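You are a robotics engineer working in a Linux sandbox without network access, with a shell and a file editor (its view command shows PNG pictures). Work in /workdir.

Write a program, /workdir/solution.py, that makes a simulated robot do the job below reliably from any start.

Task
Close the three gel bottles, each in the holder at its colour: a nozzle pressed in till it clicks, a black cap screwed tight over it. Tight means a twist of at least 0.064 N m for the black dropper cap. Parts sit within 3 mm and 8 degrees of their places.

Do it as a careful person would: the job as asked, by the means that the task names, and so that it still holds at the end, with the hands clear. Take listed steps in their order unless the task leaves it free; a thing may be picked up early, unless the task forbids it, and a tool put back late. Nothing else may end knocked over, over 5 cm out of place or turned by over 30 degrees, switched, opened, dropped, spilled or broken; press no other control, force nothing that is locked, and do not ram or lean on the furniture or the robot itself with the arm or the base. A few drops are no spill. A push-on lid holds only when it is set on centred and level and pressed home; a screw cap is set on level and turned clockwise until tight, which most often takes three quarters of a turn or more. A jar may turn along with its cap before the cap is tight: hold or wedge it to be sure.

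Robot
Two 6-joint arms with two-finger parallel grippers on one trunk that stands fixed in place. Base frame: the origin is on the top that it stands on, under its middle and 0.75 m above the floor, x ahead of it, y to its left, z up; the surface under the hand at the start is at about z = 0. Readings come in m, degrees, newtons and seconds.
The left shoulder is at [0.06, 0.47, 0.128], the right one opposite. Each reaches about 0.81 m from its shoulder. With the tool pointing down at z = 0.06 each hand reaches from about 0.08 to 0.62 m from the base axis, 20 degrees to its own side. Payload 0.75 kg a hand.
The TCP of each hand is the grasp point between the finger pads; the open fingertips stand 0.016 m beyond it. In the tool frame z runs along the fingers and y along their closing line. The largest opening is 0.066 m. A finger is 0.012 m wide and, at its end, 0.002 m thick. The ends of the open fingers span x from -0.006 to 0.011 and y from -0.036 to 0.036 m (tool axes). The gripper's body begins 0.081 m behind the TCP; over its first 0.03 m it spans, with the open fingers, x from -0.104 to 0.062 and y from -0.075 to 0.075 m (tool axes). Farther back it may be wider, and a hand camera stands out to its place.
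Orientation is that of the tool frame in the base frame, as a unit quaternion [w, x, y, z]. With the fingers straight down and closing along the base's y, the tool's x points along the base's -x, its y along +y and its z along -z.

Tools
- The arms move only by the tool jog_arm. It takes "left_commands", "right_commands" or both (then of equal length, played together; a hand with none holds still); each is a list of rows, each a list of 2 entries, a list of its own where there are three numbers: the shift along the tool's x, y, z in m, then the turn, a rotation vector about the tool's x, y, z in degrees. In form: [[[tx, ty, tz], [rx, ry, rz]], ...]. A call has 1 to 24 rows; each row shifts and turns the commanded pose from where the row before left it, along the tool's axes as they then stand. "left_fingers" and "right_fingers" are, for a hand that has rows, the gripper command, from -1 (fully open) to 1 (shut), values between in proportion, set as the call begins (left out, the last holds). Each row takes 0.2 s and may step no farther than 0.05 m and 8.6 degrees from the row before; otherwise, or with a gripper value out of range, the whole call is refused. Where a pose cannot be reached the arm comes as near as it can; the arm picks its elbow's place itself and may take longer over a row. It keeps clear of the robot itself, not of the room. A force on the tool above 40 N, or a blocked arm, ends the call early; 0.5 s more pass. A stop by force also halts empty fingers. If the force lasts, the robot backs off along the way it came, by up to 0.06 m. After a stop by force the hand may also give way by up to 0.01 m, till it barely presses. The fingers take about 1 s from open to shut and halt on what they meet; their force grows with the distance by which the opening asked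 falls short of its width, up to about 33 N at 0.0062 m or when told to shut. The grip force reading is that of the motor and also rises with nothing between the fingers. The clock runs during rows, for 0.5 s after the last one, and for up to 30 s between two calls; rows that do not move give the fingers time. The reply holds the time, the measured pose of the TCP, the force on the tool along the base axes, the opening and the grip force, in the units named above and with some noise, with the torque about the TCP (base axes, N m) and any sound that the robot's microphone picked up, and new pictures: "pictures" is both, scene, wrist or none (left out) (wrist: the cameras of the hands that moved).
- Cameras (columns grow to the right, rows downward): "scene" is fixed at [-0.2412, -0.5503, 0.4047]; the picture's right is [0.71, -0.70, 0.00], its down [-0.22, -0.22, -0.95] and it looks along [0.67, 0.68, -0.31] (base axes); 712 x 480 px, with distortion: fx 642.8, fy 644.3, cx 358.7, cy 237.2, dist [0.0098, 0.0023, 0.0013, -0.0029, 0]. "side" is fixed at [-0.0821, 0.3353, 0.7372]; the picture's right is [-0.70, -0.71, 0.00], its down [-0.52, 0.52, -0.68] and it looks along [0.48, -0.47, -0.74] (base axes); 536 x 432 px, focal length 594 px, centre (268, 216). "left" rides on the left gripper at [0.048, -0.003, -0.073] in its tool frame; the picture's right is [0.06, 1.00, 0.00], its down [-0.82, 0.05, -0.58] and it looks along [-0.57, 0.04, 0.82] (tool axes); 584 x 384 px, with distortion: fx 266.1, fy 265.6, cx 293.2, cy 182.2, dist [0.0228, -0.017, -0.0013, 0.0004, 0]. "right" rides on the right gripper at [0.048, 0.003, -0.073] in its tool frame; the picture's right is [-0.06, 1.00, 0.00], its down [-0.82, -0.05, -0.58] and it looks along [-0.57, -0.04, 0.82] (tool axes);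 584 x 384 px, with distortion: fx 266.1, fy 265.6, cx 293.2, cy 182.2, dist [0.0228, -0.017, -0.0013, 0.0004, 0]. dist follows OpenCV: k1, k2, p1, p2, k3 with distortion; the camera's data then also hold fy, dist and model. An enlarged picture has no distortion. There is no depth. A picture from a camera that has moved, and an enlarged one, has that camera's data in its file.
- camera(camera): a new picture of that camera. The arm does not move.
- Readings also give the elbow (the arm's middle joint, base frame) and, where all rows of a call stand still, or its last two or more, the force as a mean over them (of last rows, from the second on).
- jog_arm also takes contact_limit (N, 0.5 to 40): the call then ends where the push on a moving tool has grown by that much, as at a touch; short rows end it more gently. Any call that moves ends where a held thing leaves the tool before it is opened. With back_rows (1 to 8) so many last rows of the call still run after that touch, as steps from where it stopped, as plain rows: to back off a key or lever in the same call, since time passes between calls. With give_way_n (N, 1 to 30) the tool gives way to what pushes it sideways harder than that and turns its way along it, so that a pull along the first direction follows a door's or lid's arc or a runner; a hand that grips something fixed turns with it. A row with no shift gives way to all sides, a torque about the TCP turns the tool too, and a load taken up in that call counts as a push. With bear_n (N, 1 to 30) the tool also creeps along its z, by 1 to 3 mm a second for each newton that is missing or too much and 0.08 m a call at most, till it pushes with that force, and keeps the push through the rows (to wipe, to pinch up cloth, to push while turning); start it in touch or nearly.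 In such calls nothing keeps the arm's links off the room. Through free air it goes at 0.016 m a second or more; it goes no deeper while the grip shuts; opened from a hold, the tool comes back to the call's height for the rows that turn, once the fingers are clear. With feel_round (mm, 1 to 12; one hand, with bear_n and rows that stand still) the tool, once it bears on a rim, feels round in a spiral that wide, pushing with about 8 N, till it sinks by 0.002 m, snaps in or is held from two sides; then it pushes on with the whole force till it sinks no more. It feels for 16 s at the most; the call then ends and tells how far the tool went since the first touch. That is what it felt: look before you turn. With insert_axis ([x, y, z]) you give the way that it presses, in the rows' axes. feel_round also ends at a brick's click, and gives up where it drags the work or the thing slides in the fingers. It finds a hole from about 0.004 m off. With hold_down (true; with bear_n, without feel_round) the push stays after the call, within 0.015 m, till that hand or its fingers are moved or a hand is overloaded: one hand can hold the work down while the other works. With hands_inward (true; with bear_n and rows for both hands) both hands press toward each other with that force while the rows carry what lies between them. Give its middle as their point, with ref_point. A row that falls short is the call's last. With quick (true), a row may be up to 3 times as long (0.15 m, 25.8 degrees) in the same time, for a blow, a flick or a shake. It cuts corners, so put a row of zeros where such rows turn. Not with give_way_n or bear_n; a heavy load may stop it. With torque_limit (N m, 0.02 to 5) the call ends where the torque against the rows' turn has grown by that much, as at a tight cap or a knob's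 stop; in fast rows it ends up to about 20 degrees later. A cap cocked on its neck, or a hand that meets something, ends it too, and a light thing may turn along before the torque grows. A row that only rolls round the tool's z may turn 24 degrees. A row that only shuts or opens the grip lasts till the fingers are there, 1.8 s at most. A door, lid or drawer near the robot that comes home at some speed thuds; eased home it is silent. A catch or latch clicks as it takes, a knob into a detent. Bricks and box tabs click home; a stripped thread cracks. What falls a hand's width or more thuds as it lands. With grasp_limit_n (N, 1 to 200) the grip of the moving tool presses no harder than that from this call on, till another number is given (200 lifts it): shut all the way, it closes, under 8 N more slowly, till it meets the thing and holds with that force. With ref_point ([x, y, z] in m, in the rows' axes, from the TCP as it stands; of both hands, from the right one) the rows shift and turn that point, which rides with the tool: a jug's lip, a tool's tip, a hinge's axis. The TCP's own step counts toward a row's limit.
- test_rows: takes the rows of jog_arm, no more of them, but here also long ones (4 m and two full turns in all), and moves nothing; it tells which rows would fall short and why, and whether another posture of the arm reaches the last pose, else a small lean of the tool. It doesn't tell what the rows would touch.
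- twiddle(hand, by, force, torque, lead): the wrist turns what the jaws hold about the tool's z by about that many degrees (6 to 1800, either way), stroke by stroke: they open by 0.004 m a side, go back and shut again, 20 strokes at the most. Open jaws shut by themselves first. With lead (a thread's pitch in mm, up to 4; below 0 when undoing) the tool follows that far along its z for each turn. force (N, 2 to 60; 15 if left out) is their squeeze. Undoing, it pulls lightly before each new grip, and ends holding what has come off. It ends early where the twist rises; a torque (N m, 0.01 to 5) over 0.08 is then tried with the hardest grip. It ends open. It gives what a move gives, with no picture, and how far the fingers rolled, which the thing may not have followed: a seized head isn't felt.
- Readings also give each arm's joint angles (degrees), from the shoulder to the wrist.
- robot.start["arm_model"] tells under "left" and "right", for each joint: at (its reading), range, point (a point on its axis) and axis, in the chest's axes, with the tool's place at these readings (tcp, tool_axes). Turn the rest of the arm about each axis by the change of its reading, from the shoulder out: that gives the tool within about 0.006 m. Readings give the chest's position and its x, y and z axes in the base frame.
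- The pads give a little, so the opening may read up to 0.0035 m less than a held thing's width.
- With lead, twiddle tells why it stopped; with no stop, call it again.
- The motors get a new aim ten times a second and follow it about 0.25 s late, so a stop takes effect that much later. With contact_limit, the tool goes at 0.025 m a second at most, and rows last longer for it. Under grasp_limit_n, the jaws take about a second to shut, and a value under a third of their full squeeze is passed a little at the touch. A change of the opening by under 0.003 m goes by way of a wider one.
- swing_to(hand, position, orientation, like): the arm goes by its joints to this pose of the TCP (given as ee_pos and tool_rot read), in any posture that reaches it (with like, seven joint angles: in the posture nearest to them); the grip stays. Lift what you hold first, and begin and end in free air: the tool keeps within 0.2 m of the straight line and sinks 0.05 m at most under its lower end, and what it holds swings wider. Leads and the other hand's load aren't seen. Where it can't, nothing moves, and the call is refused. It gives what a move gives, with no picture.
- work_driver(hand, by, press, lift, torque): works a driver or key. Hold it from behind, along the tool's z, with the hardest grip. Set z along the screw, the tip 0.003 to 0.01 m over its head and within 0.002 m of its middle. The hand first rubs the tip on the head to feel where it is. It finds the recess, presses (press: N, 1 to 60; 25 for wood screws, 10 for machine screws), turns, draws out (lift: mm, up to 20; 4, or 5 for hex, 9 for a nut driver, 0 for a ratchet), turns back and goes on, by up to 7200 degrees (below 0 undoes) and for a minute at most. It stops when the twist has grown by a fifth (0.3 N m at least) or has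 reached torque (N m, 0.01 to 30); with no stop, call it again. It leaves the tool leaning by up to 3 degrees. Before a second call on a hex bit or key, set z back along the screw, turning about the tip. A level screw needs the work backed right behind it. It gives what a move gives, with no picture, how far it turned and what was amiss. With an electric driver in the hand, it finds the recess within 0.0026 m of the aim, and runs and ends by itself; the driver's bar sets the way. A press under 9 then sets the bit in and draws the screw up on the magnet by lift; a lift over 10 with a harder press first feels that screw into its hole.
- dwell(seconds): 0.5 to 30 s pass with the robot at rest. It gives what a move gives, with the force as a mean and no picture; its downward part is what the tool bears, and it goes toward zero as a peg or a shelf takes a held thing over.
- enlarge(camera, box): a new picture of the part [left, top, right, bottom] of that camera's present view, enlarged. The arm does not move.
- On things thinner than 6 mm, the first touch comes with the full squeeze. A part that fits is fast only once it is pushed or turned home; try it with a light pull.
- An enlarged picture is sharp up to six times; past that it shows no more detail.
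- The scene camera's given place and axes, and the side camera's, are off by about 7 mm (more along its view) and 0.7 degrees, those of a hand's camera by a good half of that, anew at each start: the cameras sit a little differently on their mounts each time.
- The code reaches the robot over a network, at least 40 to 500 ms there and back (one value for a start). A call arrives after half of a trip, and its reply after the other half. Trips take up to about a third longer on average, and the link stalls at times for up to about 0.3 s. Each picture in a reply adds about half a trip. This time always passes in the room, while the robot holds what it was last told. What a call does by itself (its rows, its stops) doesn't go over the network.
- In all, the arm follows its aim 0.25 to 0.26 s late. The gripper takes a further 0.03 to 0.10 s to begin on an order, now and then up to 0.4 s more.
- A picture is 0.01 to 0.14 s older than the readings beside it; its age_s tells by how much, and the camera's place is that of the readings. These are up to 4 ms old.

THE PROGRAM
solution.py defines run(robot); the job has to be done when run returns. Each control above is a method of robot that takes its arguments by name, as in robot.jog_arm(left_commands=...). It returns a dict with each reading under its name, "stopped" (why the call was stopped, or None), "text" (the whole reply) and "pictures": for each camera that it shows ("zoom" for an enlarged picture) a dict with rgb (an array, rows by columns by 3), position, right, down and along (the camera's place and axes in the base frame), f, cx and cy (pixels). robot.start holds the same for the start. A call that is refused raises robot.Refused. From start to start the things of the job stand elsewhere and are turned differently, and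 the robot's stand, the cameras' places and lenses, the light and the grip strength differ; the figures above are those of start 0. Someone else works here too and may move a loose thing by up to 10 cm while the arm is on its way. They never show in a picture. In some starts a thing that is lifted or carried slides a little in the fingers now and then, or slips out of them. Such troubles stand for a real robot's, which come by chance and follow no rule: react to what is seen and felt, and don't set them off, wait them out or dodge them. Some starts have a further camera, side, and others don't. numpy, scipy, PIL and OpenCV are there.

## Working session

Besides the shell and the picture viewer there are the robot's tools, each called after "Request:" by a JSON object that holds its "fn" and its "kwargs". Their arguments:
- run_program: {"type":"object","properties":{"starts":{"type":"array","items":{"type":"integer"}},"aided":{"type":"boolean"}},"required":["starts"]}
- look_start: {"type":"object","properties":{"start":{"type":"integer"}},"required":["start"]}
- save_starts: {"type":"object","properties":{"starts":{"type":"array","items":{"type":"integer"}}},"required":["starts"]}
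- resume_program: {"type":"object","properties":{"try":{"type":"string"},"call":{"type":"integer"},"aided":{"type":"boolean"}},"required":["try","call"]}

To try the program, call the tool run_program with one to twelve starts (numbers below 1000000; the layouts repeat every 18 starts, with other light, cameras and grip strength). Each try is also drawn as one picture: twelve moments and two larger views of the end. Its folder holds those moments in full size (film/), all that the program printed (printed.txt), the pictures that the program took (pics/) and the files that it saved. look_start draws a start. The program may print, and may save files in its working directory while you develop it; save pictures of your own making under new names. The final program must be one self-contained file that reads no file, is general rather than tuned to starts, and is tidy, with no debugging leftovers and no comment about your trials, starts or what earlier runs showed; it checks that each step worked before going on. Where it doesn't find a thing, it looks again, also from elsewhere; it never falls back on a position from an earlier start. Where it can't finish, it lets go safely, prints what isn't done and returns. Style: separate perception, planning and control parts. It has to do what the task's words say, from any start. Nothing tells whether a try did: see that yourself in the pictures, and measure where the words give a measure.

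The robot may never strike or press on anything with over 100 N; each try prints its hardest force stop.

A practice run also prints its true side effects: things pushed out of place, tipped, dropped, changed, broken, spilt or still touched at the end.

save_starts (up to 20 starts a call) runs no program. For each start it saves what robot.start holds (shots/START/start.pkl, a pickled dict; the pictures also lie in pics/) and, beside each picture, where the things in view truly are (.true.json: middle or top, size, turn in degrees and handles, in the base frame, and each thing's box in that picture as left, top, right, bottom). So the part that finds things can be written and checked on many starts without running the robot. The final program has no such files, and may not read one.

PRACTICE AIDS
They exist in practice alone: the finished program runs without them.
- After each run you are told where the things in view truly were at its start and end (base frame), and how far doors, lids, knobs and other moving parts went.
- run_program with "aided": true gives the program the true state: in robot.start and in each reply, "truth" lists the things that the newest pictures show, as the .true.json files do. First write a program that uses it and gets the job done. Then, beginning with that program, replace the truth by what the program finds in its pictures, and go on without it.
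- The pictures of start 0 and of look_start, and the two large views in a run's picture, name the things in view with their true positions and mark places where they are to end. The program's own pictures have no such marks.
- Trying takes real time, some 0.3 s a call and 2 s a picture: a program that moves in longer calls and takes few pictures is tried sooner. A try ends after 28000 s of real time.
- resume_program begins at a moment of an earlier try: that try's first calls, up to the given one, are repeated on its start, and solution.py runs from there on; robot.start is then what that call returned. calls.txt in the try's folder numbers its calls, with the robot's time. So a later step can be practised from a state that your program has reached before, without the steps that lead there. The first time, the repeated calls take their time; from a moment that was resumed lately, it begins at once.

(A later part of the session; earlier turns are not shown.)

```bash
cd /workdir; cat dev/src/30_planning.py dev/src/40_control.py
```

```text
# ======================================================================================
# Planning
# ======================================================================================

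HOVER = 55 * MM             # length of the straight way to and from a grip
FAR = 30 * MM               # clearances beyond this are all alike
TIGHT = 2.5 * MM            # least clearance on a slow, straight way

# Boxes in the tool frame (x, y and z ranges): rail, motor, and the two camera housings.
HAND_BOXES = np.array([[(-24, 30), (-75, 75), (-96, -72)], [(-35, 12), (-20, 20), (-130, -96)],
                       [(-108, -55), (-21, 21), (-135, -95)], [(20, 62), (-10, 10), (-90, -68)]]) * MM


def box_skin(ranges):
    """Points spread over a box's faces."""
    grid = np.stack(np.meshgrid(*(np.linspace(a, b, int((b - a) / (15 * MM)) + 2) for a, b in ranges)), -1)
    points = grid.reshape(-1, 3)
    return points[np.isclose(points[:, :, None], ranges).any((1, 2))]


def finger_skin():
    points = []
    for z in np.array([15.6, 10, 4, -3, -10, -20, -32, -45, -58]) * MM:
        x0, x1, y0, y1 = (np.interp(-z, -FINGER_SECTIONS[:, 0], column) for column in FINGER_SECTIONS.T[1:])
        points += [(x, y, z) for x in np.linspace(x0, x1, 3 if z > -15 * MM else 4) for y in (y0, y1)]
    return np.array(points)


FINGER_SKIN = finger_skin()
BODY_SKIN = np.vstack([box_skin(ranges) for ranges in HAND_BOXES])
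CAMERA_CORNERS = np.array(list(itertools.product(*HAND_BOXES[2])))


def ready_opening(kind):
    return kind.width + 12 * MM


class Room:
    """The things that a hand must keep clear of, as boxes with rounded upright edges."""

    def __init__(self, scene=None, without=(), hands=()):
        self.things = []
        self.add(np.eye(4), (0.104, 0.104), 0, 0.035, corner=0.052)
        self.add(np.eye(4), (0.084, 0.084), 0, 0.1, corner=0.042)
        self.add(np.eye(4), (0.05, 0.05), 0, 0.9, corner=0.025)
        for y in (0.47, -0.47):
            self.add(level_frame(0.03, y, 0), (0.26, 0.21), 0, 0.03, corner=0.04)
            self.add(level_frame(0.06, y, 0), (0.16, 0.16), 0, 0.2, corner=0.08)
        self.add(level_frame(0.32, -0.7, 0), (0.6, 0.45), 0, 0.09)
        for hand in hands:
            self.add(hand, (0.23, 0.23), -0.26, 0.02, corner=0.115)
        if scene is None:
            self.add(level_frame(0.3, 0, 0), (1.0, 1.0), 0, 0.12)
            self.add(level_frame(0.6, 0, 0), (0.2, 0.7), 0, 0.27)
            return
        self.add(scene.board, BOARD_SIZE, -0.1, BOARD_TOP, give=1.5 * MM)
        self.add(scene.board @ level_frame(0, RACK_AHEAD, 0), RACK_SIZE, 0, RACK_TOP, give=1 * MM)
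        self.add(scene.holder, HOLDER_SIZE, 0, HOLDER_TOP)
        if scene.leaflet is not None:
            face = scene.leaflet @ LEAFLET_FACE @ level_frame(0, LEAFLET_SIZE[1] / 2, 0)
            self.add(face, LEAFLET_SIZE, -0.1, 0)
        for part in scene.parts:
            if part not in without:
                self.add_part(part)

    def add(self, pose, size, low, high, corner=0.0, give=0.0):
        corners = apply(pose, np.vstack([rectangle(z, size) for z in (low, high)]))
        self.things.append((inverse(pose @ frame(position=UP * (low + high) / 2)),
                            np.r_[size, high - low] / 2, corner, give, corners.min(0), corners.max(0)))

    def add_part(self, part):
        kind = part.kind
        shoulder, neck = {BOTTLE: (60 * MM, 10 * MM), NOZZLE: (20 * MM, 4 * MM), CAP: (28 * MM, 8.5 * MM)}[kind]
        self.add(part.pose, (2 * kind.radius,) * 2, 0, shoulder, corner=3 * MM if kind.square else kind.radius)
        self.add(part.pose, (2 * neck,) * 2, 0, kind.length, corner=neck)

    def distance(self, points, reach=FAR, table=True):
        """From each of a list of points to the nearest thing; only right up to reach."""
        nearest = points[:, 2] + 1.5 * MM if table else np.full(len(points), reach)
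        x, y, z = np.ascontiguousarray(points.T)
        for back, half, corner, give, low, high in self.things:
            near = np.flatnonzero((z < high[2] + reach) & (y > low[1] - reach) & (y < high[1] + reach)
                                  & (x > low[0] - reach) & (x < high[0] + reach))
            out = np.abs(apply(back, points[near])) - half + (corner, corner, 0)
            flat = np.hypot(*np.maximum(out[:, :2], 0).T) + np.minimum(out[:, :2].max(1), 0) - corner
            gap = np.maximum(np.maximum(flat, out[:, 2]), np.hypot(np.maximum(flat, 0), np.maximum(out[:, 2], 0)))
            nearest[near] = np.minimum(nearest[near], gap + give)
        return nearest

    def clearance(self, model, q, opening, load=np.zeros((0, 3))):
        """How far an arm stays from everything, and from itself, at each of a list of readings."""
        if not len(q):
            return np.zeros(0)
        tool, elbow, wrist, _ = model.chain.links(model.true_joints(q))
        fingers = np.vstack([finger(FINGER_SKIN, opening, side) for side in (1, -1)])
        skin = apply(tool, np.vstack([fingers, BODY_SKIN, load]))
        padding = np.r_[(FINGER_SKIN[0, 2] - fingers[:, 2]) * 0.03, [3 * MM] * len(BODY_SKIN), np.zeros(len(load))]
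        gaps = self.distance(skin.reshape(-1, 3)).reshape(len(q), -1) - padding
        forearm = wrist[:, None] + np.linspace(0, 1, 11)[:, None] * (elbow - wrist)[:, None]
        limbs = np.concatenate([apply(tool, np.outer([-0.13, -0.16, -0.19], UP)), forearm], 1)
        limb_gaps = self.distance(limbs.reshape(-1, 3), 0.08).reshape(len(q), -1) - 0.042
        own = np.linalg.norm(apply(tool, CAMERA_CORNERS)[:, :, None] - forearm[:, None], axis=-1).min((1, 2)) - 0.025
        return np.minimum.reduce([gaps.min(1), limb_gaps.min(1), own, np.full(len(q), FAR)])


def joint_room(model, q):
    """The angle to the nearest joint limit, a stretched elbow or a straight wrist; NaN out of reach."""
    low, high = model.chain.limits.T
    return np.minimum(q - np.maximum(low, np.array([-180, -180, 24, -180, 15, -180]) * DEG), high - q).min(-1)


def strain(model, room, poses, opening):
    """What it costs to hold the tool at each of these poses; infinite where it cannot be there."""
    q = model.joints(poses)
    spare, cost = joint_room(model, q), np.full(len(poses), np.inf)
    able = np.flatnonzero(spare > 3 * DEG)
    gap = room.clearance(model, q[able], opening)
    cost[able] = np.where(gap < TIGHT, np.inf, np.maximum(12 * MM - gap, 0) / (4 * MM))
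    return cost + np.nan_to_num(np.maximum(25 * DEG - spare, 0) / (12 * DEG) + np.abs(q[:, 5]) / 8)


def backed_off(poses, length=HOVER):
    return poses @ frame(position=-UP * length)


def between(a, b):
    """Joint angles from a to b, in small steps."""
    return np.linspace(a, b, int((np.abs(b - a) / (1, 1, 1, 2, 2, 4)).max() / (1.2 * DEG)) + 2)


def straight(model, start, end, step=3 * MM):
    """Readings that take the tool in a straight line from one pose to another."""
    change = difference(end, start)
    count = int(max(np.linalg.norm(change[:3]) / step, np.linalg.norm(change[3:]) / (step * 8))) + 1
    return model.joints(np.array([nudged(start, change * share) for share in np.arange(1, count + 1) / count]))


def route(model, room, start, end, opening, load=np.zeros((0, 3))):
    """Joint angles that lead from start to end: up, across by way of one stop if need be, and down."""
    spare = min(joint_room(model, start) - 2 * DEG, 0)

    def gap(path):
        return room.clearance(model, path, opening, load).min() if (joint_room(model, path) > spare).all() else -np.inf

    def rises(q):
        pose = model.pose(q)
        least = min(gap(q[None]), TIGHT) - 0.5 * MM
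        paths = [np.vstack([q, straight(model, pose, shifted(pose, UP * height), 10 * MM)])
                 for height in (0.0, 0.025, 0.05, 0.08, 0.12)]
        return paths[:1] + [path for path in paths[1:] if np.isfinite(path).all() and gap(path) > least]

    def over(x, y, z):
        return model.joints(frame(DOWN, (x, y * np.sign(model.chain.shoulder[1]), z)))

    ends = sorted(itertools.product(rises(start), rises(end)), key=lambda pair: len(pair[0]) + len(pair[1]))
    stops = [np.r_[over(x, y, z)[:5], (start[5] + end[5]) / 2]
             for z in (0.2, 0.27) for y in (0.1, 0.25) for x in (0.24, 0.32, 0.17)]
    for margin in (18 * MM, 8 * MM):
        for up, down in ends:
            if gap(np.array([up[-1], down[-1]])) > margin and gap(between(up[-1], down[-1])) > margin:
                return [up, between(up[-1], down[-1]), down[::-1]]
    up, down = ends[-1]
    for margin in (8 * MM, min(gap(np.array([up[-1], down[-1]])), 5 * MM) - 1 * MM):
        for stop in [(up[-1] + down[-1]) / 2] + sorted(stops, key=lambda q: np.abs(q - up[-1] / 2 - down[-1] / 2).sum()):
            across = [between(up[-1], stop), between(stop, down[-1])]
            if gap(np.vstack(across)) > max(margin, 0):
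                return [up, *across, down[::-1]]
    return None


def grip_pose(kind, slant=0.0, height=None, depth=GRIP_DEPTH):
    """The tool's pose in a part's frame, the fingers closing along its y and slanting from its axis."""
    sideways = min(abs(slant) / (40 * DEG), 1)
    height = height or np.interp(sideways, (0, 1), kind.grip_heights)
    off_centre = 2.5 * MM * (sideways if kind is CAP else 1)
    return frame(about(1, slant) @ DOWN, height * UP) @ frame(position=(-off_centre, 0, -depth))


def centred(pose, planned):
    """A part's pose in the tool frame once the closing fingers have squared it up as planned."""
    swing = turn_vector(pose[:3, :3] @ planned[:3, :3].T)[1]
    pads = apply(inverse(planned), UP * GRIP_DEPTH)
    slide = (apply(pose, pads) - UP * GRIP_DEPTH) * (1, 0, 1)
    return nudged(planned, np.r_[slide, 0, swing, 0], UP * GRIP_DEPTH)


def resting(kind, spot, yaws, tilt):
    """Poses of a part whose bulk is over a spot and whose lowest point is on it."""
    lowest = (kind.solid.corners @ about(1, tilt)[2]).min()
    rotations = about(2, yaws) @ about(1, tilt)
    return frame(rotations, spot - UP * lowest - rotations[..., 2] * kind.bulk * (1, 1, 0))


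@dataclass
class Move:
    """One pick and place. The part's frame is first spun about its axis so that the fingers close along its y."""
    side: str
    spin: float
    slant: float
    grip: np.ndarray        # the tool's pose in the spun frame
    opening: float          # of the fingers on their way to the part
    cost: float
    target: np.ndarray = None
    last: bool = False


class Planner:
    """Finds the next move that brings a part nearer to its seat: straight there, or by way of the table."""

    YAWS = np.arange(0, 360, 15) * DEG

    def __init__(self, models, scene, part, colour, parked):
        self.models, self.scene, self.part, self.kind = models, scene, part, part.kind
        self.seat = scene.seat(part.kind, colour)
        self.rooms = {side: Room(scene, [part], [parked[other] for other in SIDES if other != side]) for side in SIDES}
        self.spots = self.free_spots()
        self.seatings = {side: self.best_seating(side, Room(scene, [part, *scene.stacks[colour]])) for side in SIDES}

    def rate(self, side, poses, opening, room=None):
        """The cost of gripping or letting go at these poses, the ways there and back included."""
        model, room = self.models[side], room or self.rooms[side]
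        tilt, roll = np.pi - lean(poses), np.abs(np.arcsin(poses[:, 2, 1]))
        cost = np.where((tilt < 62 * DEG) & (roll < 32 * DEG), (tilt / (40 * DEG)) ** 2 + roll / (10 * DEG), np.inf)
        for way, width, share in ((poses, opening, 1), (backed_off(poses, HOVER / 2), opening, 0.1),
                                  (backed_off(poses), WIDE_OPEN, 0.3), (shifted(poses, UP * HOVER), opening, 0.3)):
            able = np.isfinite(cost)
            cost[able] += share * strain(model, room, way[able], width)
        return cost

    def styles(self, part, makeshift):
        """Ways to close the fingers on a part: spins, height and depth of the grip, and the opening to begin with."""
        kind, level = self.kind, np.arctan2(part.pose[2, 1], part.pose[2, 0])
        on_faces = np.arange(4) * np.pi / 2
        for height, width in ((None, kind.width),) + kind.makeshifts * makeshift:
            opening = width + 9 * MM if makeshift else ready_opening(kind)
            if not (kind.square and width == kind.width):
                yield self.YAWS + level, height, GRIP_DEPTH, opening
                continue
            yield on_faces, height, GRIP_DEPTH, opening
            if makeshift:
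                yield on_faces, height, GRIP_DEPTH + 8 * MM, opening
            if not part.upright and abs(wrap(level, np.pi / 2)) > 18 * DEG:
                yield on_faces[::2] + level, height, GRIP_DEPTH - 3 * MM, opening + 11 * MM

    def picks(self, part, makeshift):
        """The best grip on a part for each hand and slant."""
        found = []
        for spins, height, depth, opening in self.styles(part, makeshift):
            steepest = 80 if opening < self.kind.width else 120
            slants = np.array([0, -15, 15, -30, 30] if part.upright else range(-steepest, steepest + 1, 4)) * DEG
            grips = np.array([grip_pose(self.kind, slant, height, depth) for slant in slants])
            poses = part.pose @ frame(about(2, spins)) @ grips[:, None]
            for side in SIDES:
                costs = self.rate(side, poses.reshape(-1, 4, 4), opening).reshape(len(slants), -1)
                found += [Move(side, spins[cost.argmin()], slant, grip, opening, cost.min() + bool(height))
                          for slant, grip, cost in zip(slants, grips, costs) if np.isfinite(cost.min())]
        best = {(move.side, move.slant): move for move in sorted(found, key=lambda move: -move.cost)}
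        return sorted(best.values(), key=lambda move: move.cost)

    def best_seating(self, side, room):
        targets = self.seat @ frame(about(2, np.arange(4) * np.pi / 2 if self.kind.square else self.YAWS))
        grips = targets @ grip_pose(self.kind)
        costs = self.rate(side, grips, ready_opening(self.kind), room)
        costs += 0.1 * strain(self.models[side], room, backed_off(grips, HOVER + 15 * MM), self.kind.width)
        return costs.min(), targets[costs.argmin()]

    def free_spots(self):
        """Level places to put a part down, roomy ones near its seat first."""
        grid = np.array([(x, y, 0.0) for x in np.arange(0.12, 0.48, 0.02) for y in np.arange(-0.38, 0.39, 0.02)])
        reach = self.kind.length - self.kind.bulk + 5 * MM
        floors = np.array([[self.scene.floor(point + shift) for shift in lattice(reach, 0, reach)] for point in grid])
        grid = (grid + UP * floors[:, :1])[(np.ptp(floors, axis=1) == 0) & (floors[:, 0] <= BOARD_TOP)]
        room = Room(self.scene, [self.part])
        room.things = [thing for thing in room.things if thing[-1][2] > BOARD_TOP + MM]
        space = room.distance(grid * (1, 1, 0) + UP * 0.015, 0.1, table=False)
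        merits = np.minimum(space, reach + 0.03) - 0.1 * np.linalg.norm(grid - self.seat[:3, 3], axis=1)
        merits[(space < reach + 8 * MM) | ~free_ground(self.scene, grid)] = -np.inf
        for place in self.scene.blocked:
            merits[np.linalg.norm((grid - place)[:, :2], axis=1) < 0.05] = -np.inf
        spots = []
        while np.isfinite(merits.max()) and len(spots) < 20:
            spots.append(grid[merits.argmax()])
            merits[np.linalg.norm(grid - spots[-1], axis=1) < 0.065] = -np.inf
        return spots

    def puts(self, picks, spot, tilts, yaws):
        """Moves that leave the part on a spot at one of these tilts, the easiest first."""
        targets = np.concatenate([resting(self.kind, spot, yaws, tilt) for tilt in tilts])
        extra = np.minimum(lean(targets), 20 * DEG) / (10 * DEG)
        moves = []
        for pick in picks:
            costs = pick.cost + extra + self.rate(pick.side, targets @ pick.grip, pick.opening)
            moves += [replace(pick, cost=cost, target=target) for cost, target in zip(costs, targets) if cost < np.inf]
        return sorted(moves, key=lambda move: move.cost)

    def stagings(self, part, picks, lying):
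        """Moves worth trying that stand the part on a free spot, or else lay it down there."""
        if lying:
            picks = [pick for side in SIDES for pick in [pick for pick in picks if pick.side == side][:2]]
            for spot in self.spots[:8]:
                moves = self.puts(picks, spot, (self.kind.lying, -self.kind.lying), self.YAWS[::3])
                headings = {}
                for move in moves:
                    headings.setdefault(tuple(np.round(move.target[:2, 2], 2)), move)
                yield from headings.values()
        else:
            picks = [pick for pick in picks if abs(pick.slant) < 61 * DEG]
            slack = 0.0 if part.upright else self.kind.rights_itself
            best = [move for spot in self.spots
                    for move in self.puts(picks, spot, sorted({-slack, 0.0, slack}), self.YAWS[::2])[:1]]
            yield from sorted(best, key=lambda move: round(move.cost))

    def search(self, part, depth, makeshift=False):
        picks = self.picks(part, makeshift)
        direct = [replace(pick, cost=pick.cost + self.seatings[pick.side][0], target=self.seatings[pick.side][1],
                          last=True) for pick in picks if part.upright and pick.slant == 0 and not makeshift]
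        direct = min(direct, key=lambda move: move.cost, default=None)
        if direct and np.isfinite(direct.cost):
            return direct
        for lying in (False, True)[:min(depth, 1 if part.upright else 2)]:
            for move in self.stagings(part, picks, lying):
                pose = move.target if lying else level_frame(*move.target[:3, 3], heading(move.target))
                if self.search(replace(part, pose=pose), depth - 1):
                    return move
        return None

    def resting_place(self, side, grip, opening):
        """Where to put the part down with the grip that a hand has on it: upright if that can be."""
        spins = np.arctan2(grip[1, 1], grip[0, 1]) - np.pi / 2
        for tilt in (0.0, self.kind.lying, -self.kind.lying):
            targets = np.concatenate([resting(self.kind, spot, self.YAWS[::2], tilt) for spot in self.spots[:8]])
            targets = targets @ frame(about(2, -spins))
            costs = self.rate(side, targets @ grip, opening) + np.arange(len(targets)) / 50
            if np.isfinite(costs.min()):
                return targets[costs.argmin()]
        return None

    def next_move(self):
        if all(cost == np.inf for cost, _ in self.seatings.values()):
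            return None
        moves = (self.search(self.part, depth, makeshift) for makeshift in (False, True) for depth in (1, 2))
        return next(filter(None, moves), None)


def viewpoints(model, room, point, distance):
    """Readings from which a hand's camera has a point clear of the fingers, and the ways it then looks."""
    ahead = model.mount[:3, 3] + distance * np.array([-np.sin(17 * DEG), 0, np.cos(17 * DEG)])
    rotations = np.concatenate([about(2, Planner.YAWS) @ DOWN @ about(1, tilt * DEG) for tilt in (0, 15, -15, -30)])
    poses = frame(rotations, point) @ frame(position=-ahead)
    costs = strain(model, room, poses, WIDE_OPEN) + (np.pi - lean(poses)) / (40 * DEG)
    able = costs < 3.5
    return model.joints(poses[able]), unit(point - (poses[able] @ model.mount)[:, :3, 3]), costs[able]


def stroke_range(model, room, q, opening):
    """How far the tool can roll about its z from where it is: anticlockwise (below zero) and clockwise."""
    ends = []
    for way in (-1, 1):
        rolls = way * np.arange(0, 361, 5) * DEG
        path = q + np.outer(rolls, np.eye(6)[5] * model.chain.sign)
        free = (np.abs(path[:, 5]) < 165 * DEG) & (room.clearance(model, path, opening) > 4 * MM)
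        ends.append(rolls[np.argmin(free[1:])])
    return ends


# ======================================================================================
# Control
# ======================================================================================

STILL = [[0, 0, 0], [0, 0, 0]]


class Trouble(Exception):
    """A step did not work out."""


class NoWay(Trouble):
    """A move was not begun, as there is no room for it."""


def paced(chain, path, pace):
    """Joint angles along a path, one set for each row, that start and end gently."""
    poses = chain.pose(path)
    steps = inverse(poses[:-1]) @ poses[1:]
    lengths = np.maximum(np.linalg.norm(steps[:, :3, 3], axis=1) / (35 * MM),
                         np.linalg.norm(turn_vector(steps[:, :3, :3]), axis=1) / (7.5 * DEG))
    marks = np.r_[0, np.cumsum(lengths + 1e-9)]
    for count in itertools.count(1):
        row = np.arange(count)
        strides = np.minimum(pace, np.minimum(0.3 * (row + 1), 0.04 * 2.2 ** np.minimum(count - 1 - row, 5)))
        if strides.sum() >= marks[-1]:
            reached = np.cumsum(strides) * marks[-1] / strides.sum()
            return np.array([np.interp(reached, marks, angles) for angles in path.T]).T


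def ramp(start, end, rows):
    return list(np.linspace(start, end, rows + 1)[1:])


class Arm:
    """Drives one arm. Its joints are springs between aim and reading, and friction gives each some play."""

    STIFFNESS = np.array([43, 265, 227, 10, 37, 10.0])      # N m per radian
    SHOULDER, WRIST = [1], [3, 4]

    def __init__(self, robot, side):
        self.robot, self.side, self.model = robot, side, ArmModel(robot.start, side)
        self.slack, self.sounds = np.zeros(6), ""
        self.note(robot.start)

    def note(self, reply):
        self.reply, self.opening = reply, reply[f"{self.side}_opening"]
        self.sounds += str(reply.get("heard") or "")
        self.q = self.model.chain.joints(tool_reading(reply, self.side))

    @property
    def pose(self):
        return self.model.pose(self.q)

    @property
    def aims(self):
        return self.q + self.slack

    @property
    def twist(self):
        """The torque with which the wrist turns the tool clockwise about its z, friction included."""
        return -np.dot(self.reply[f"{self.side}_wrist_torque"], self.pose[:3, 2])

    def steady_twist(self):
        """The mean of a few readings of the twist."""
        twists = []
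        for _ in range(4):
            self.aim([self.aims] * 2)
            twists.append(self.twist)
        return np.mean(twists)

    def lever(self, q):
        return np.linalg.norm((self.model.chain.links(q)[2] - self.model.chain.shoulder)[:2])

    def sag(self, q):
        """How far the joints' aims lead them at the middle of their play."""
        return np.array([0, 0.5 - 2.75 * self.lever(q), -0.55, 0, 0.12, 0]) * DEG

    def play(self, q):
        return np.array([0.15, max(0.3, 1.7 * self.lever(q)), 0.42, 0.2, 0.2, 0.2]) * DEG

    def jog(self, rows, opening=None, **options):
        if opening is not None:
            options[f"{self.side}_fingers"] = float(np.clip(1 - 2 * opening / WIDE_OPEN, -1, 1))
        try:
            self.note(self.robot.jog_arm(**{f"{self.side}_commands": rows}, **options))
        except self.robot.Refused as refusal:
            raise Trouble(f"the {self.side} arm refused to move: {refusal}") from refusal

    def aim(self, aims, **options):
        """Lead the joints' aims from where they are through a list of others."""
        poses = self.model.chain.pose(np.array([q + self.sag(q) for q in (self.aims, *aims)]))
        rows = [[step[:3, 3].round(7).tolist(), (turn_vector(step[:3, :3]) / DEG).round(5).tolist()]
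                for step in inverse(poses[:-1]) @ poses[1:]]
        for first in range(0, len(rows), 24):
            self.jog(rows[first:first + 24], **options)
            if self.reply["stopped"]:
                self.slack = -self.sag(self.q)
                raise Trouble(f"the {self.side} arm stopped: {self.reply['stopped']}")
        self.slack = aims[-1] - self.q

    def follow(self, *paths, pace=1.0, free=True):
        """Move along joint paths. In free air the joints are known to end at the edge of their play."""
        aims, q, slack = [], self.q, self.slack
        for path in paths:
            for stop in paced(self.model.chain, np.vstack([q, path]), pace):
                q, slack = stop, np.clip(slack + 25 * (stop - q), -self.play(stop), self.play(stop))
                aims.append(q + slack)
        self.aim(aims)
        if free:
            self.slack = slack

    def slide(self, pose, pace=0.3, free=True):
        """Move the tool in a straight line."""
        path = straight(self.model, self.pose, pose)
        if not (joint_room(self.model, path) > 0).all():
            raise Trouble(f"the {self.side} arm cannot reach")
        self.follow(path, pace=pace, free=free)

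    def approach(self, pose):
        """Move the tool in a straight line, and give way if it is held up by something."""
        self.slide(pose, pace=0.2)
        if (pose - self.pose)[:3, 3] @ pose[:3, 2] > 7 * MM:
            self.relax()
            raise Trouble(f"something is in the way of the {self.side} hand")

    def retreat(self, pose):
        """Move the tool in a straight line as far as the arm reaches."""
        path = straight(self.model, self.pose, pose)
        path = path[np.logical_and.accumulate(joint_room(self.model, path) > min(joint_room(self.model, self.q), 0) - DEG)]
        if len(path):
            self.follow(path, pace=0.3)

    def rest(self):
        self.aim([self.aims] * 3)

    def relax(self):
        self.aim(ramp(self.aims, self.q, 2))

    def trim(self, point, target, across, up):
        """Bring a point that rides on the tool near a target by short pulses of the wrist and the shoulder."""
        self.relax()
        allowed = np.array([across, across, up])
        for _ in range(7):
            self.slack = np.zeros(6)
            here = apply(self.pose, point)
            miss = (target - here) / allowed
            if np.hypot(*miss[:2]) < 1 and abs(miss[2]) < 1:
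                break
            slopes = self.model.chain.jacobian(self.model.true_joints(self.q), here) / allowed[:, None]
            for joints in (self.WRIST, self.WRIST + self.SHOULDER):
                step = np.zeros(6)
                step[joints] = np.linalg.lstsq(slopes[:, joints], miss, rcond=None)[0]
                if np.abs(miss - slopes @ step).max() < 0.9:
                    break
            step[np.abs(step) * np.linalg.norm(slopes, axis=0) < 0.4] = 0
            beyond = self.q + step + np.sign(step) * self.play(self.q)
            self.aim([*ramp(self.q, beyond, 3), beyond, beyond, self.q + step])

    def way_down(self, point):
        """How a point that rides on the tool moves for each metre that the shoulder lowers it."""
        way = self.model.chain.jacobian(self.model.true_joints(self.q), apply(self.pose, point))[:, 1]
        return -way / way[2]

    def lower(self, depth):
        """Sink by the shoulder alone, which keeps the other joints stuck where they are."""
        reach = self.model.chain.jacobian(self.q, self.pose[:3, 3])[2, 1]
        goal = self.aims
        goal[1] = self.q[1] - depth / reach + self.play(self.q)[1]
        self.aim(ramp(self.aims, goal, 4))

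    def press(self, force, rows=4):
        """Push straight down on what the tool rests on."""
        torques = -force * self.model.chain.jacobian(self.q, self.pose[:3, 3])[2]
        self.aim(ramp(self.aims, self.q + torques / self.STIFFNESS + np.clip(torques, -1, 1) * self.play(self.q), rows))

    def bear(self, force):
        """Push down till the tool sinks no more."""
        for _ in range(5):
            height = self.pose[2, 3]
            self.press(force)
            if height - self.pose[2, 3] < 0.7 * MM:
                break

    def roll(self, angle):
        """Turn the tool clockwise about its z by the last joint alone, and wait for a steady reading."""
        goal = self.aims
        goal[5] += self.model.chain.sign * angle
        self.aim(ramp(self.aims, goal, int(abs(angle) / (8 * DEG)) + 1) + [goal] * 2)

    def grip(self, opening, force=200):
        aims = self.aims
        self.jog([STILL], opening, grasp_limit_n=force)
        self.slack = aims - self.q

    def look(self):
        self.aim([self.aims], pictures="wrist")
        return self.model.place(View(self.reply, self.side))
```

```bash
cd /workdir; sed -n 1,380p dev/src/20_perception.py
```

```text
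# ======================================================================================
# Perception
# ======================================================================================

def tool_reading(reply, side):
    w, x, y, z = reply[f"{side}_tool_rot"]
    return frame(Rotation.from_quat([x, y, z, w]).as_matrix(), reply[f"{side}_ee_pos"])


def rigid(pose):
    return frame(Rotation.from_matrix(pose[:3, :3]).as_matrix(), pose[:3, 3])


class View:
    """A hand camera's picture. Its pose starts as the stated one and is corrected by an ArmModel."""

    def __init__(self, reply, side):
        picture = reply["pictures"][side]
        self.side, self.opening = side, reply[f"{side}_opening"]
        self.image = cv2.GaussianBlur(np.asarray(picture["rgb"], np.float32), (0, 0), 0.7)
        self.focal = np.array([picture["f"], picture.get("fy", picture["f"])])
        self.centre = np.array([picture["cx"], picture["cy"]]) - 0.5
        self.distortion = picture.get("dist", np.zeros(5))
        self.stated = rigid(frame(np.array([picture[axis] for axis in ("right", "down", "along")]).T,
                                  picture["position"]))
        self.stated_mount = inverse(tool_reading(reply, side)) @ self.stated
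        self.pose, self.tool, self.joints = self.stated, None, None
        self.clear = np.ones(self.image.shape[:2], np.uint8)

    @property
    def eye(self):
        return self.pose[:3, 3]

    def moved(self, pose):
        """The same picture, taken to be seen from another pose."""
        other = copy.copy(self)
        other.pose = pose
        return other

    def distort(self, flat):
        k1, k2, p1, p2 = self.distortion[:4]
        x, y = flat[..., 0], flat[..., 1]
        r2 = np.minimum(x * x + y * y, 2.2)
        gain = 1 + r2 * (k1 + k2 * r2)
        return np.stack([x * (gain + 2 * p1 * y) + p2 * (r2 + 2 * x * x),
                         y * (gain + 2 * p2 * x) + p1 * (r2 + 2 * y * y)], -1)

    def project(self, points):
        local = (points - self.eye) @ self.pose[:3, :3]
        return self.distort(local[..., :2] / np.maximum(local[..., 2:], 1e-3)) * self.focal + self.centre

    def on_plane(self, pixels, z):
        flat = seen = (np.asarray(pixels, float) - self.centre) / self.focal
        for _ in range(3):
            flat = flat + seen - self.distort(flat)
        rays = np.concatenate([flat, np.ones_like(flat[..., :1])], -1) @ self.pose[:3, :3].T
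        return self.eye + rays * (z - self.eye[2]) / np.minimum(rays[..., 2:], -0.05)

    def scale(self, point):
        """Pixels per metre at a point."""
        return self.focal[0] / max((point - self.eye) @ self.pose[:3, 2], 0.02)

    def slopes(self, points, normals):
        """How far points move along picture normals for each metre that they move in the room."""
        local = (points - self.eye) @ self.pose[:3, :3]
        depth, across = np.maximum(local[:, 2:], 1e-3), normals * self.focal
        return (np.c_[across, -(across * local[:, :2] / depth).sum(1)] / depth) @ self.pose[:3, :3].T

    def sample(self, layer, pixels):
        """Values of a layer at a table of pixels; zero outside the picture."""
        return cv2.remap(layer, pixels.astype(np.float32), None, cv2.INTER_LINEAR)

    def sees(self, pixels):
        column, row = np.moveaxis(np.rint(np.clip(pixels, -1, 1e4)).astype(int), -1, 0)
        rows, columns = self.clear.shape
        inside = (column > 0) & (column < columns - 1) & (row > 0) & (row < rows - 1)
        return inside & (self.clear[row * inside, column * inside] > 0)

    def cover(self, layer, points, margin=0):
        """Clear the part of a layer that the convex hull of some points hides."""
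        hull = cv2.convexHull(np.int32(np.clip(self.project(points), -2e4, 2e4)))
        cv2.fillConvexPoly(layer, hull, 0)
        if margin:
            cv2.polylines(layer, [hull], True, 0, 2 * margin)

    def without(self, hulls, margin=2):
        """The same picture, with what these convex hulls hide left out."""
        other = copy.copy(self)
        other.clear = self.clear.copy()
        for points in hulls:
            self.cover(other.clear, points, margin)
        return other

    def edge_pixels(self, pose, edges):
        """Where edges lie in the picture, and the normals that point to their right."""
        points = apply(pose, edges.points)
        pixels = self.project(points)
        way = unit(self.project(points + 1e-4 * edges.tangents @ pose[:3, :3].T) - pixels)
        return pixels, np.c_[-way[:, 1], way[:, 0]]


@dataclass
class Matches:
    """Model points, and for each the line in a picture that it should lie on."""
    points: np.ndarray
    pixels: np.ndarray
    normals: np.ndarray
    weights: np.ndarray
    reach: float

    def errors(self, view, pose):
        return ((view.project(apply(pose, self.points)) - self.pixels) * self.normals).sum(1)

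    def equations(self, view, pose, centre):
        """Normal equations for a step (see nudged) of the model about a centre."""
        points, errors = apply(pose, self.points), self.errors(view, pose)
        slopes = view.slopes(points, self.normals)
        rows = np.c_[slopes, np.cross(points - centre, slopes)]
        weighted = rows.T * (self.weights / (1 + (4 * errors / self.reach) ** 2) ** 1.5 / 0.6 ** 2)
        return weighted @ rows, weighted @ errors


def match(view, pose, edges, reach):
    """Look across each edge, up to reach pixels either way, for the colour step that it should show."""
    pixels, normals = view.edge_pixels(pose, edges)
    offsets = np.arange(-reach - 1, reach + 1.01, 0.5)
    seen = view.sees(pixels)
    pixels, normals, edges = pixels[seen], normals[seen], edges[seen]
    if not seen.any():
        return Matches(edges.points, pixels, normals, np.zeros(0), reach)
    lines = pixels[:, None] + offsets[:, None] * normals[:, None]
    colours = view.sample(view.image, lines)
    drop = edges.contrast(((colours[:, :-2] - colours[:, 2:]) / (colours.mean(1, keepdims=True) + 10))
                          .swapaxes(0, 1)).T * edges.strengths[:, None]
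    before, here, after, offsets = drop[:, :-2], drop[:, 1:-1], drop[:, 2:], offsets[2:-2]
    peaks = (here >= before) & (here > after) & (here > 0.01) & view.sees(lines[:, 2:-2])
    merit = peaks * np.sqrt(np.abs(here)) * np.exp(-1.4 * (offsets / reach) ** 2)
    best = np.arange(len(pixels)), merit.argmax(1)
    bend = np.minimum(before - 2 * here + after, -1e-9)[best]
    offset = peaks[best] * (offsets[best[1]] + 0.25 * (before - after)[best] / bend)
    weights = peaks[best] * np.minimum(1, here[best] / 0.05)
    return Matches(edges.points, pixels + offset[:, None] * normals, normals, weights, reach)


def support(view, pose, edges, width, shifts=np.zeros((1, 3))):
    """How well a picture bears out edges, for each shift of the model: (sum of agreement, sum of weight)."""
    if not len(edges.points):
        return np.zeros((2, len(shifts)))
    points = apply(pose, edges.points)
    pixels = view.project(points + shifts[:, None])
    across = view.edge_pixels(pose, edges)[1] * max(1.0, width * view.scale(points.mean(0)))
    left, right = view.sample(view.image, pixels - across), view.sample(view.image, pixels + across)
    contrast = edges.contrast((left - right) / (left + right + 20))
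    weights = view.sees(pixels) * edges.strengths
    return np.array([(np.tanh(contrast / 0.07) * weights).sum(1), weights.sum(1)])


def spread(shift, tilt, rise=None, spin=None):
    """Weights that hold a fitted pose near its first guess, from the deviations that are expected."""
    deviations = [shift, shift, shift if rise is None else rise, tilt, tilt, tilt if spin is None else spin]
    return np.diag(np.array(deviations) ** -2.0)


def fit(pose, centre, edges_in, views, firmness, reaches):
    """Move a model till its edges lie on those in the pictures. Reaches are in metres, from wide to fine."""
    first, pivot = pose @ frame(position=centre), frame(position=centre)
    for reach in reaches:
        found = [match(view, pose, edges_in(view, pose), max(2.0, reach * view.scale(apply(pose, centre))))
                 for view in views]
        for _ in range(3):
            normal, pull = firmness.copy(), firmness @ difference(pose @ pivot, first)
            for view, matches in zip(views, found):
                more_normal, more_pull = matches.equations(view, pose, apply(pose, centre))
                normal, pull = normal + more_normal, pull + more_pull
            pose = nudged(pose, -np.linalg.solve(normal, pull), apply(pose, centre))
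    return pose


# --------------------------------------------------------------------------------------
# Where the hands truly are
# --------------------------------------------------------------------------------------

FINGER_CORNERS = np.array([(x, y, z) for z, *span in FINGER_SECTIONS for x in span[:2] for y in span[2:]])


def finger_edges(opening):
    return sum((outline(finger(FINGER_OUTLINE, opening, side)[k:k + 2], 2 * MM, side * BRIGHT, closed=False)
                for side in (1, -1) for k in (0, 1, 3)), Edges(*np.zeros((3, 0, 3))))


class ArmModel:
    """Tells where a hand and its camera truly are from the motors' readings.

    The errors are an offset for each joint and the sag of shoulder, elbow and wrist under their load.
    """

    ERROR_SPREAD = np.array([0.7, 0.7, 0.7, 2, 2, 4, 0.5, 0.5, 0.3]) * DEG
    MOUNT_SPREAD = np.array([4 * MM] * 3 + [0.4 * DEG] * 3)

    def __init__(self, start, side):
        self.chain = Chain(start, side)
        self.errors, self.mount_error = np.zeros(9), np.zeros(6)
        self.stated_mount = View(start, side).stated_mount

    @property
    def mount(self):
        return nudged(self.stated_mount, self.mount_error)

    def misreading(self, q, errors):
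        tool, elbow, wrist, axes = self.chain.links(q)
        load = 0.4 * tool[..., :3, 3] + 0.6 * wrist
        levers = [(np.cross(UP, load - pivot) * axes[..., joint, :]).sum(-1) / usual
                  for joint, pivot, usual in ((1, self.chain.shoulder, 0.3), (2, elbow, 0.25), (4, wrist, 0.08))]
        sag = errors[..., 6:] * (np.stack(levers, -1) - (1, 1, 0))
        return errors[..., :6] + sag @ np.eye(6)[[1, 2, 4]]

    def true_joints(self, q):
        return q + self.misreading(q, self.errors)

    def pose(self, q):
        return self.chain.pose(self.true_joints(q))

    def joints(self, pose):
        """The readings at which the tool truly has a pose; NaN where it is out of reach."""
        true = self.chain.joints(pose)
        return true - self.misreading(true - self.errors[:6], self.errors)

    def camera_slopes(self, q):
        """How the camera's pose changes with the errors and the mount's error."""
        errors = self.errors + 1e-5 * np.eye(9)
        tool = self.pose(q)
        cameras = list(self.chain.pose(q + self.misreading(q, errors)) @ self.mount)
        cameras += [tool @ nudged(self.mount, 1e-5 * step) for step in np.eye(6)]
        return np.array([difference(camera, tool @ self.mount) for camera in cameras]).T / 1e-5

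    def place(self, view):
        """Give a view its true pose and leave the fingers out of it."""
        view.joints = self.chain.joints(view.stated @ inverse(self.stated_mount))
        view.tool = self.pose(view.joints)
        view.pose = view.tool @ self.mount
        view.clear[:] = 1
        for side in (1, -1):
            view.cover(view.clear, apply(view.tool, finger(FINGER_CORNERS, view.opening, side)), 3)
        return view

    def find_mount(self, views):
        """Fit the camera's place on the hand to the open fingers, which stay put while the room passes by."""
        self.stated_mount = rigid(np.mean([view.stated_mount for view in views], 0))
        still = views[0].moved(self.stated_mount)
        still.image = np.median([view.image for view in views], 0).astype(np.float32)
        still.clear = np.ones_like(still.clear)
        edges, eye = finger_edges(WIDE_OPEN), self.stated_mount[:3, 3]
        shifts = lattice(15 * MM, 15 * MM, 2.5 * MM)
        hand = frame(position=shifts[support(still, np.eye(4), edges, 2 * MM, shifts)[0].argmax()])
        hand = fit(hand, eye, lambda *_: edges, [still], spread(5 * MM, 0.4 * DEG), np.array([3, 2, 1, 0.5]) * MM)
        self.mount_error = difference(inverse(hand) @ self.stated_mount, self.stated_mount)
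        return match(still.moved(self.mount), np.eye(4), edges, 2)


def lattice(across, up, spacing):
    """Shifts on a grid that spans so far either way."""
    flat, rise = (np.arange(-int(span / spacing + 1e-6), span / spacing + 1e-6) * spacing for span in (across, up))
    return np.stack(np.meshgrid(flat, flat, rise), -1).reshape(-1, 3)


class Calibration:
    """Adjusts both arm models and the fixtures' places together, so that all the pictures agree."""

    WOBBLE = np.array([0.3 * MM] * 3 + [0.05 * DEG] * 3)
    FLAT = [0, 1, 5]

    def __init__(self, models, views):
        self.models, self.views, self.places = models, views, {}
        self.wobble = np.zeros((len(views), 6))
        self.fingers = {side: model.find_mount([view for view in views if view.side == side])
                        for side, model in models.items()}
        for view in views:
            models[view.side].place(view)

    def step(self, sightings):
        """One Gauss-Newton step. sightings holds, for each view, a dict of Matches by fixture."""
        names, arms = list(self.places), list(self.models.values())
        first_place = 15 * len(arms)
        first_view = first_place + 3 * len(names)
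        values = np.concatenate([np.r_[arm.errors, arm.mount_error] for arm in arms]
                                + [np.zeros(3 * len(names)), self.wobble.ravel()])
        firmness = np.concatenate([ArmModel.ERROR_SPREAD, ArmModel.MOUNT_SPREAD] * len(arms)
                                  + [np.ones(3 * len(names))] + [self.WOBBLE] * len(self.views)) ** -2.0
        normal, pull = np.diag(firmness), firmness * values

        def add(equations, slopes):
            normal[:] += slopes.T @ equations[0] @ slopes
            pull[:] += slopes.T @ equations[1]

        for index, (view, sighting) in enumerate(zip(self.views, sightings)):
            model, camera = self.models[view.side], np.zeros((6, len(values)))
            camera[:, 15 * arms.index(model):][:, :15] = model.camera_slopes(view.joints)
            camera[:, first_view + 6 * index:][:, :6] = np.eye(6)
            for name, matches in sighting.items():
                slopes, column = -camera, first_place + 3 * names.index(name)
                slopes[self.FLAT, column + np.arange(3)] = 1
                slopes[:3, column + 2] = np.cross(UP, view.eye - self.places[name][:3, 3])
                add(matches.equations(view, self.places[name], view.eye), slopes)
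        for index, (side, model) in enumerate(self.models.items()):
            view = next(view for view in self.views if view.side == side).moved(model.mount)
            add(self.fingers[side].equations(view, np.eye(4), view.eye), -np.eye(6, len(values), 15 * index + 9))

        values = values - np.linalg.solve(normal, pull)
        for model, own in zip(arms, values[:first_place].reshape(-1, 15)):
            model.errors, model.mount_error = own[:9], own[9:]
        for name, own in zip(names, values[first_place:first_view].reshape(-1, 3)):
            self.places[name] = nudged(self.places[name], own @ np.eye(6)[self.FLAT])
        self.wobble = values[first_view:].reshape(-1, 6)
        for view, wobble in zip(self.views, self.wobble):
            model = self.models[view.side]
            view.pose = nudged(model.pose(view.joints) @ model.mount, wobble)

    def sight(self, reaches):
        return [{name: match(view, self.places[name], FIXTURE_EDGES[name], reach) for name, reach in reaches.items()}
                for view in self.views]

    def solve(self):
        """The scene's fixtures, or None if the pictures cannot be made to agree."""
        pairs = holder_dots(self.views)
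        if not pairs:
            return None
        self.places["holder"] = pairs[0].holder
        for reach in (200, 60, 20, 8):
            self.step([{"holder": dot_matches([pair for pair in pairs if pair.view is view], reach)}
                       for view in self.views])
        for reach in (8, 6, 4, 3):
            self.step(self.sight({"holder": reach}))
        self.places["board"] = find_board(self.views)
        for reach in (12, 10, 8, 6, 4, 3, 2.5, 2, 2):
            self.step(self.sight({"holder": min(reach, 4), "board": reach}))
        if self.agreement() < 0.6:
            return None
        return Scene(self.places["holder"], self.places["board"], find_leaflet(self.views, self.places["board"]))

    def agreement(self):
        """The least share of a fixture's edges that lie where they should, among the views that show much of it."""
        shares = [np.mean((np.abs(matches.errors(view, self.places[name])) < 1) & (matches.weights > 0))
                  for view, sighting in zip(self.views, self.sight({"holder": 2, "board": 2}))
                  for name, matches in sighting.items() if len(matches.points) > 60]
        return np.percentile(shares, 15) if shares else 0.0


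# --------------------------------------------------------------------------------------
# Fixtures
# --------------------------------------------------------------------------------------

def painted(image):
    """Masks of the red, green and blue pixels."""
    hue, strength, value = cv2.split(cv2.cvtColor(image, cv2.COLOR_RGB2HSV))
    return {"red": ((hue < 16) | (hue > 335)) & (strength > 0.27) & (value > 55),
            "green": (hue > 75) & (hue < 160) & (strength > 0.22) & (value > 35),
            "blue": (hue > 198) & (hue < 240) & (strength > 0.27) & (value > 45)}


@dataclass
class DotPair:
    view: View
    holder: np.ndarray
    points: np.ndarray
    pixels: np.ndarray


def holder_dots(views):
    """Pairs of coloured dots, spaced as on the holder, that agree on where it stands."""
    pairs = []
    for view in views:
        dots = []
        for colour, mask in painted(view.image).items():
            _, _, stats, centres = cv2.connectedComponentsWithStats(mask * view.clear)
            for (_, _, width, height, count), pixel in zip(stats[1:], centres[1:]):
                if count > max(12, 0.55 * width * height):
                    spot, right, below = view.on_plane(pixel + np.array([(0, 0), (1, 0), (0, 1)]), HOLDER_TOP)
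                    area = count * np.linalg.norm(np.cross(right - spot, below - spot))
```

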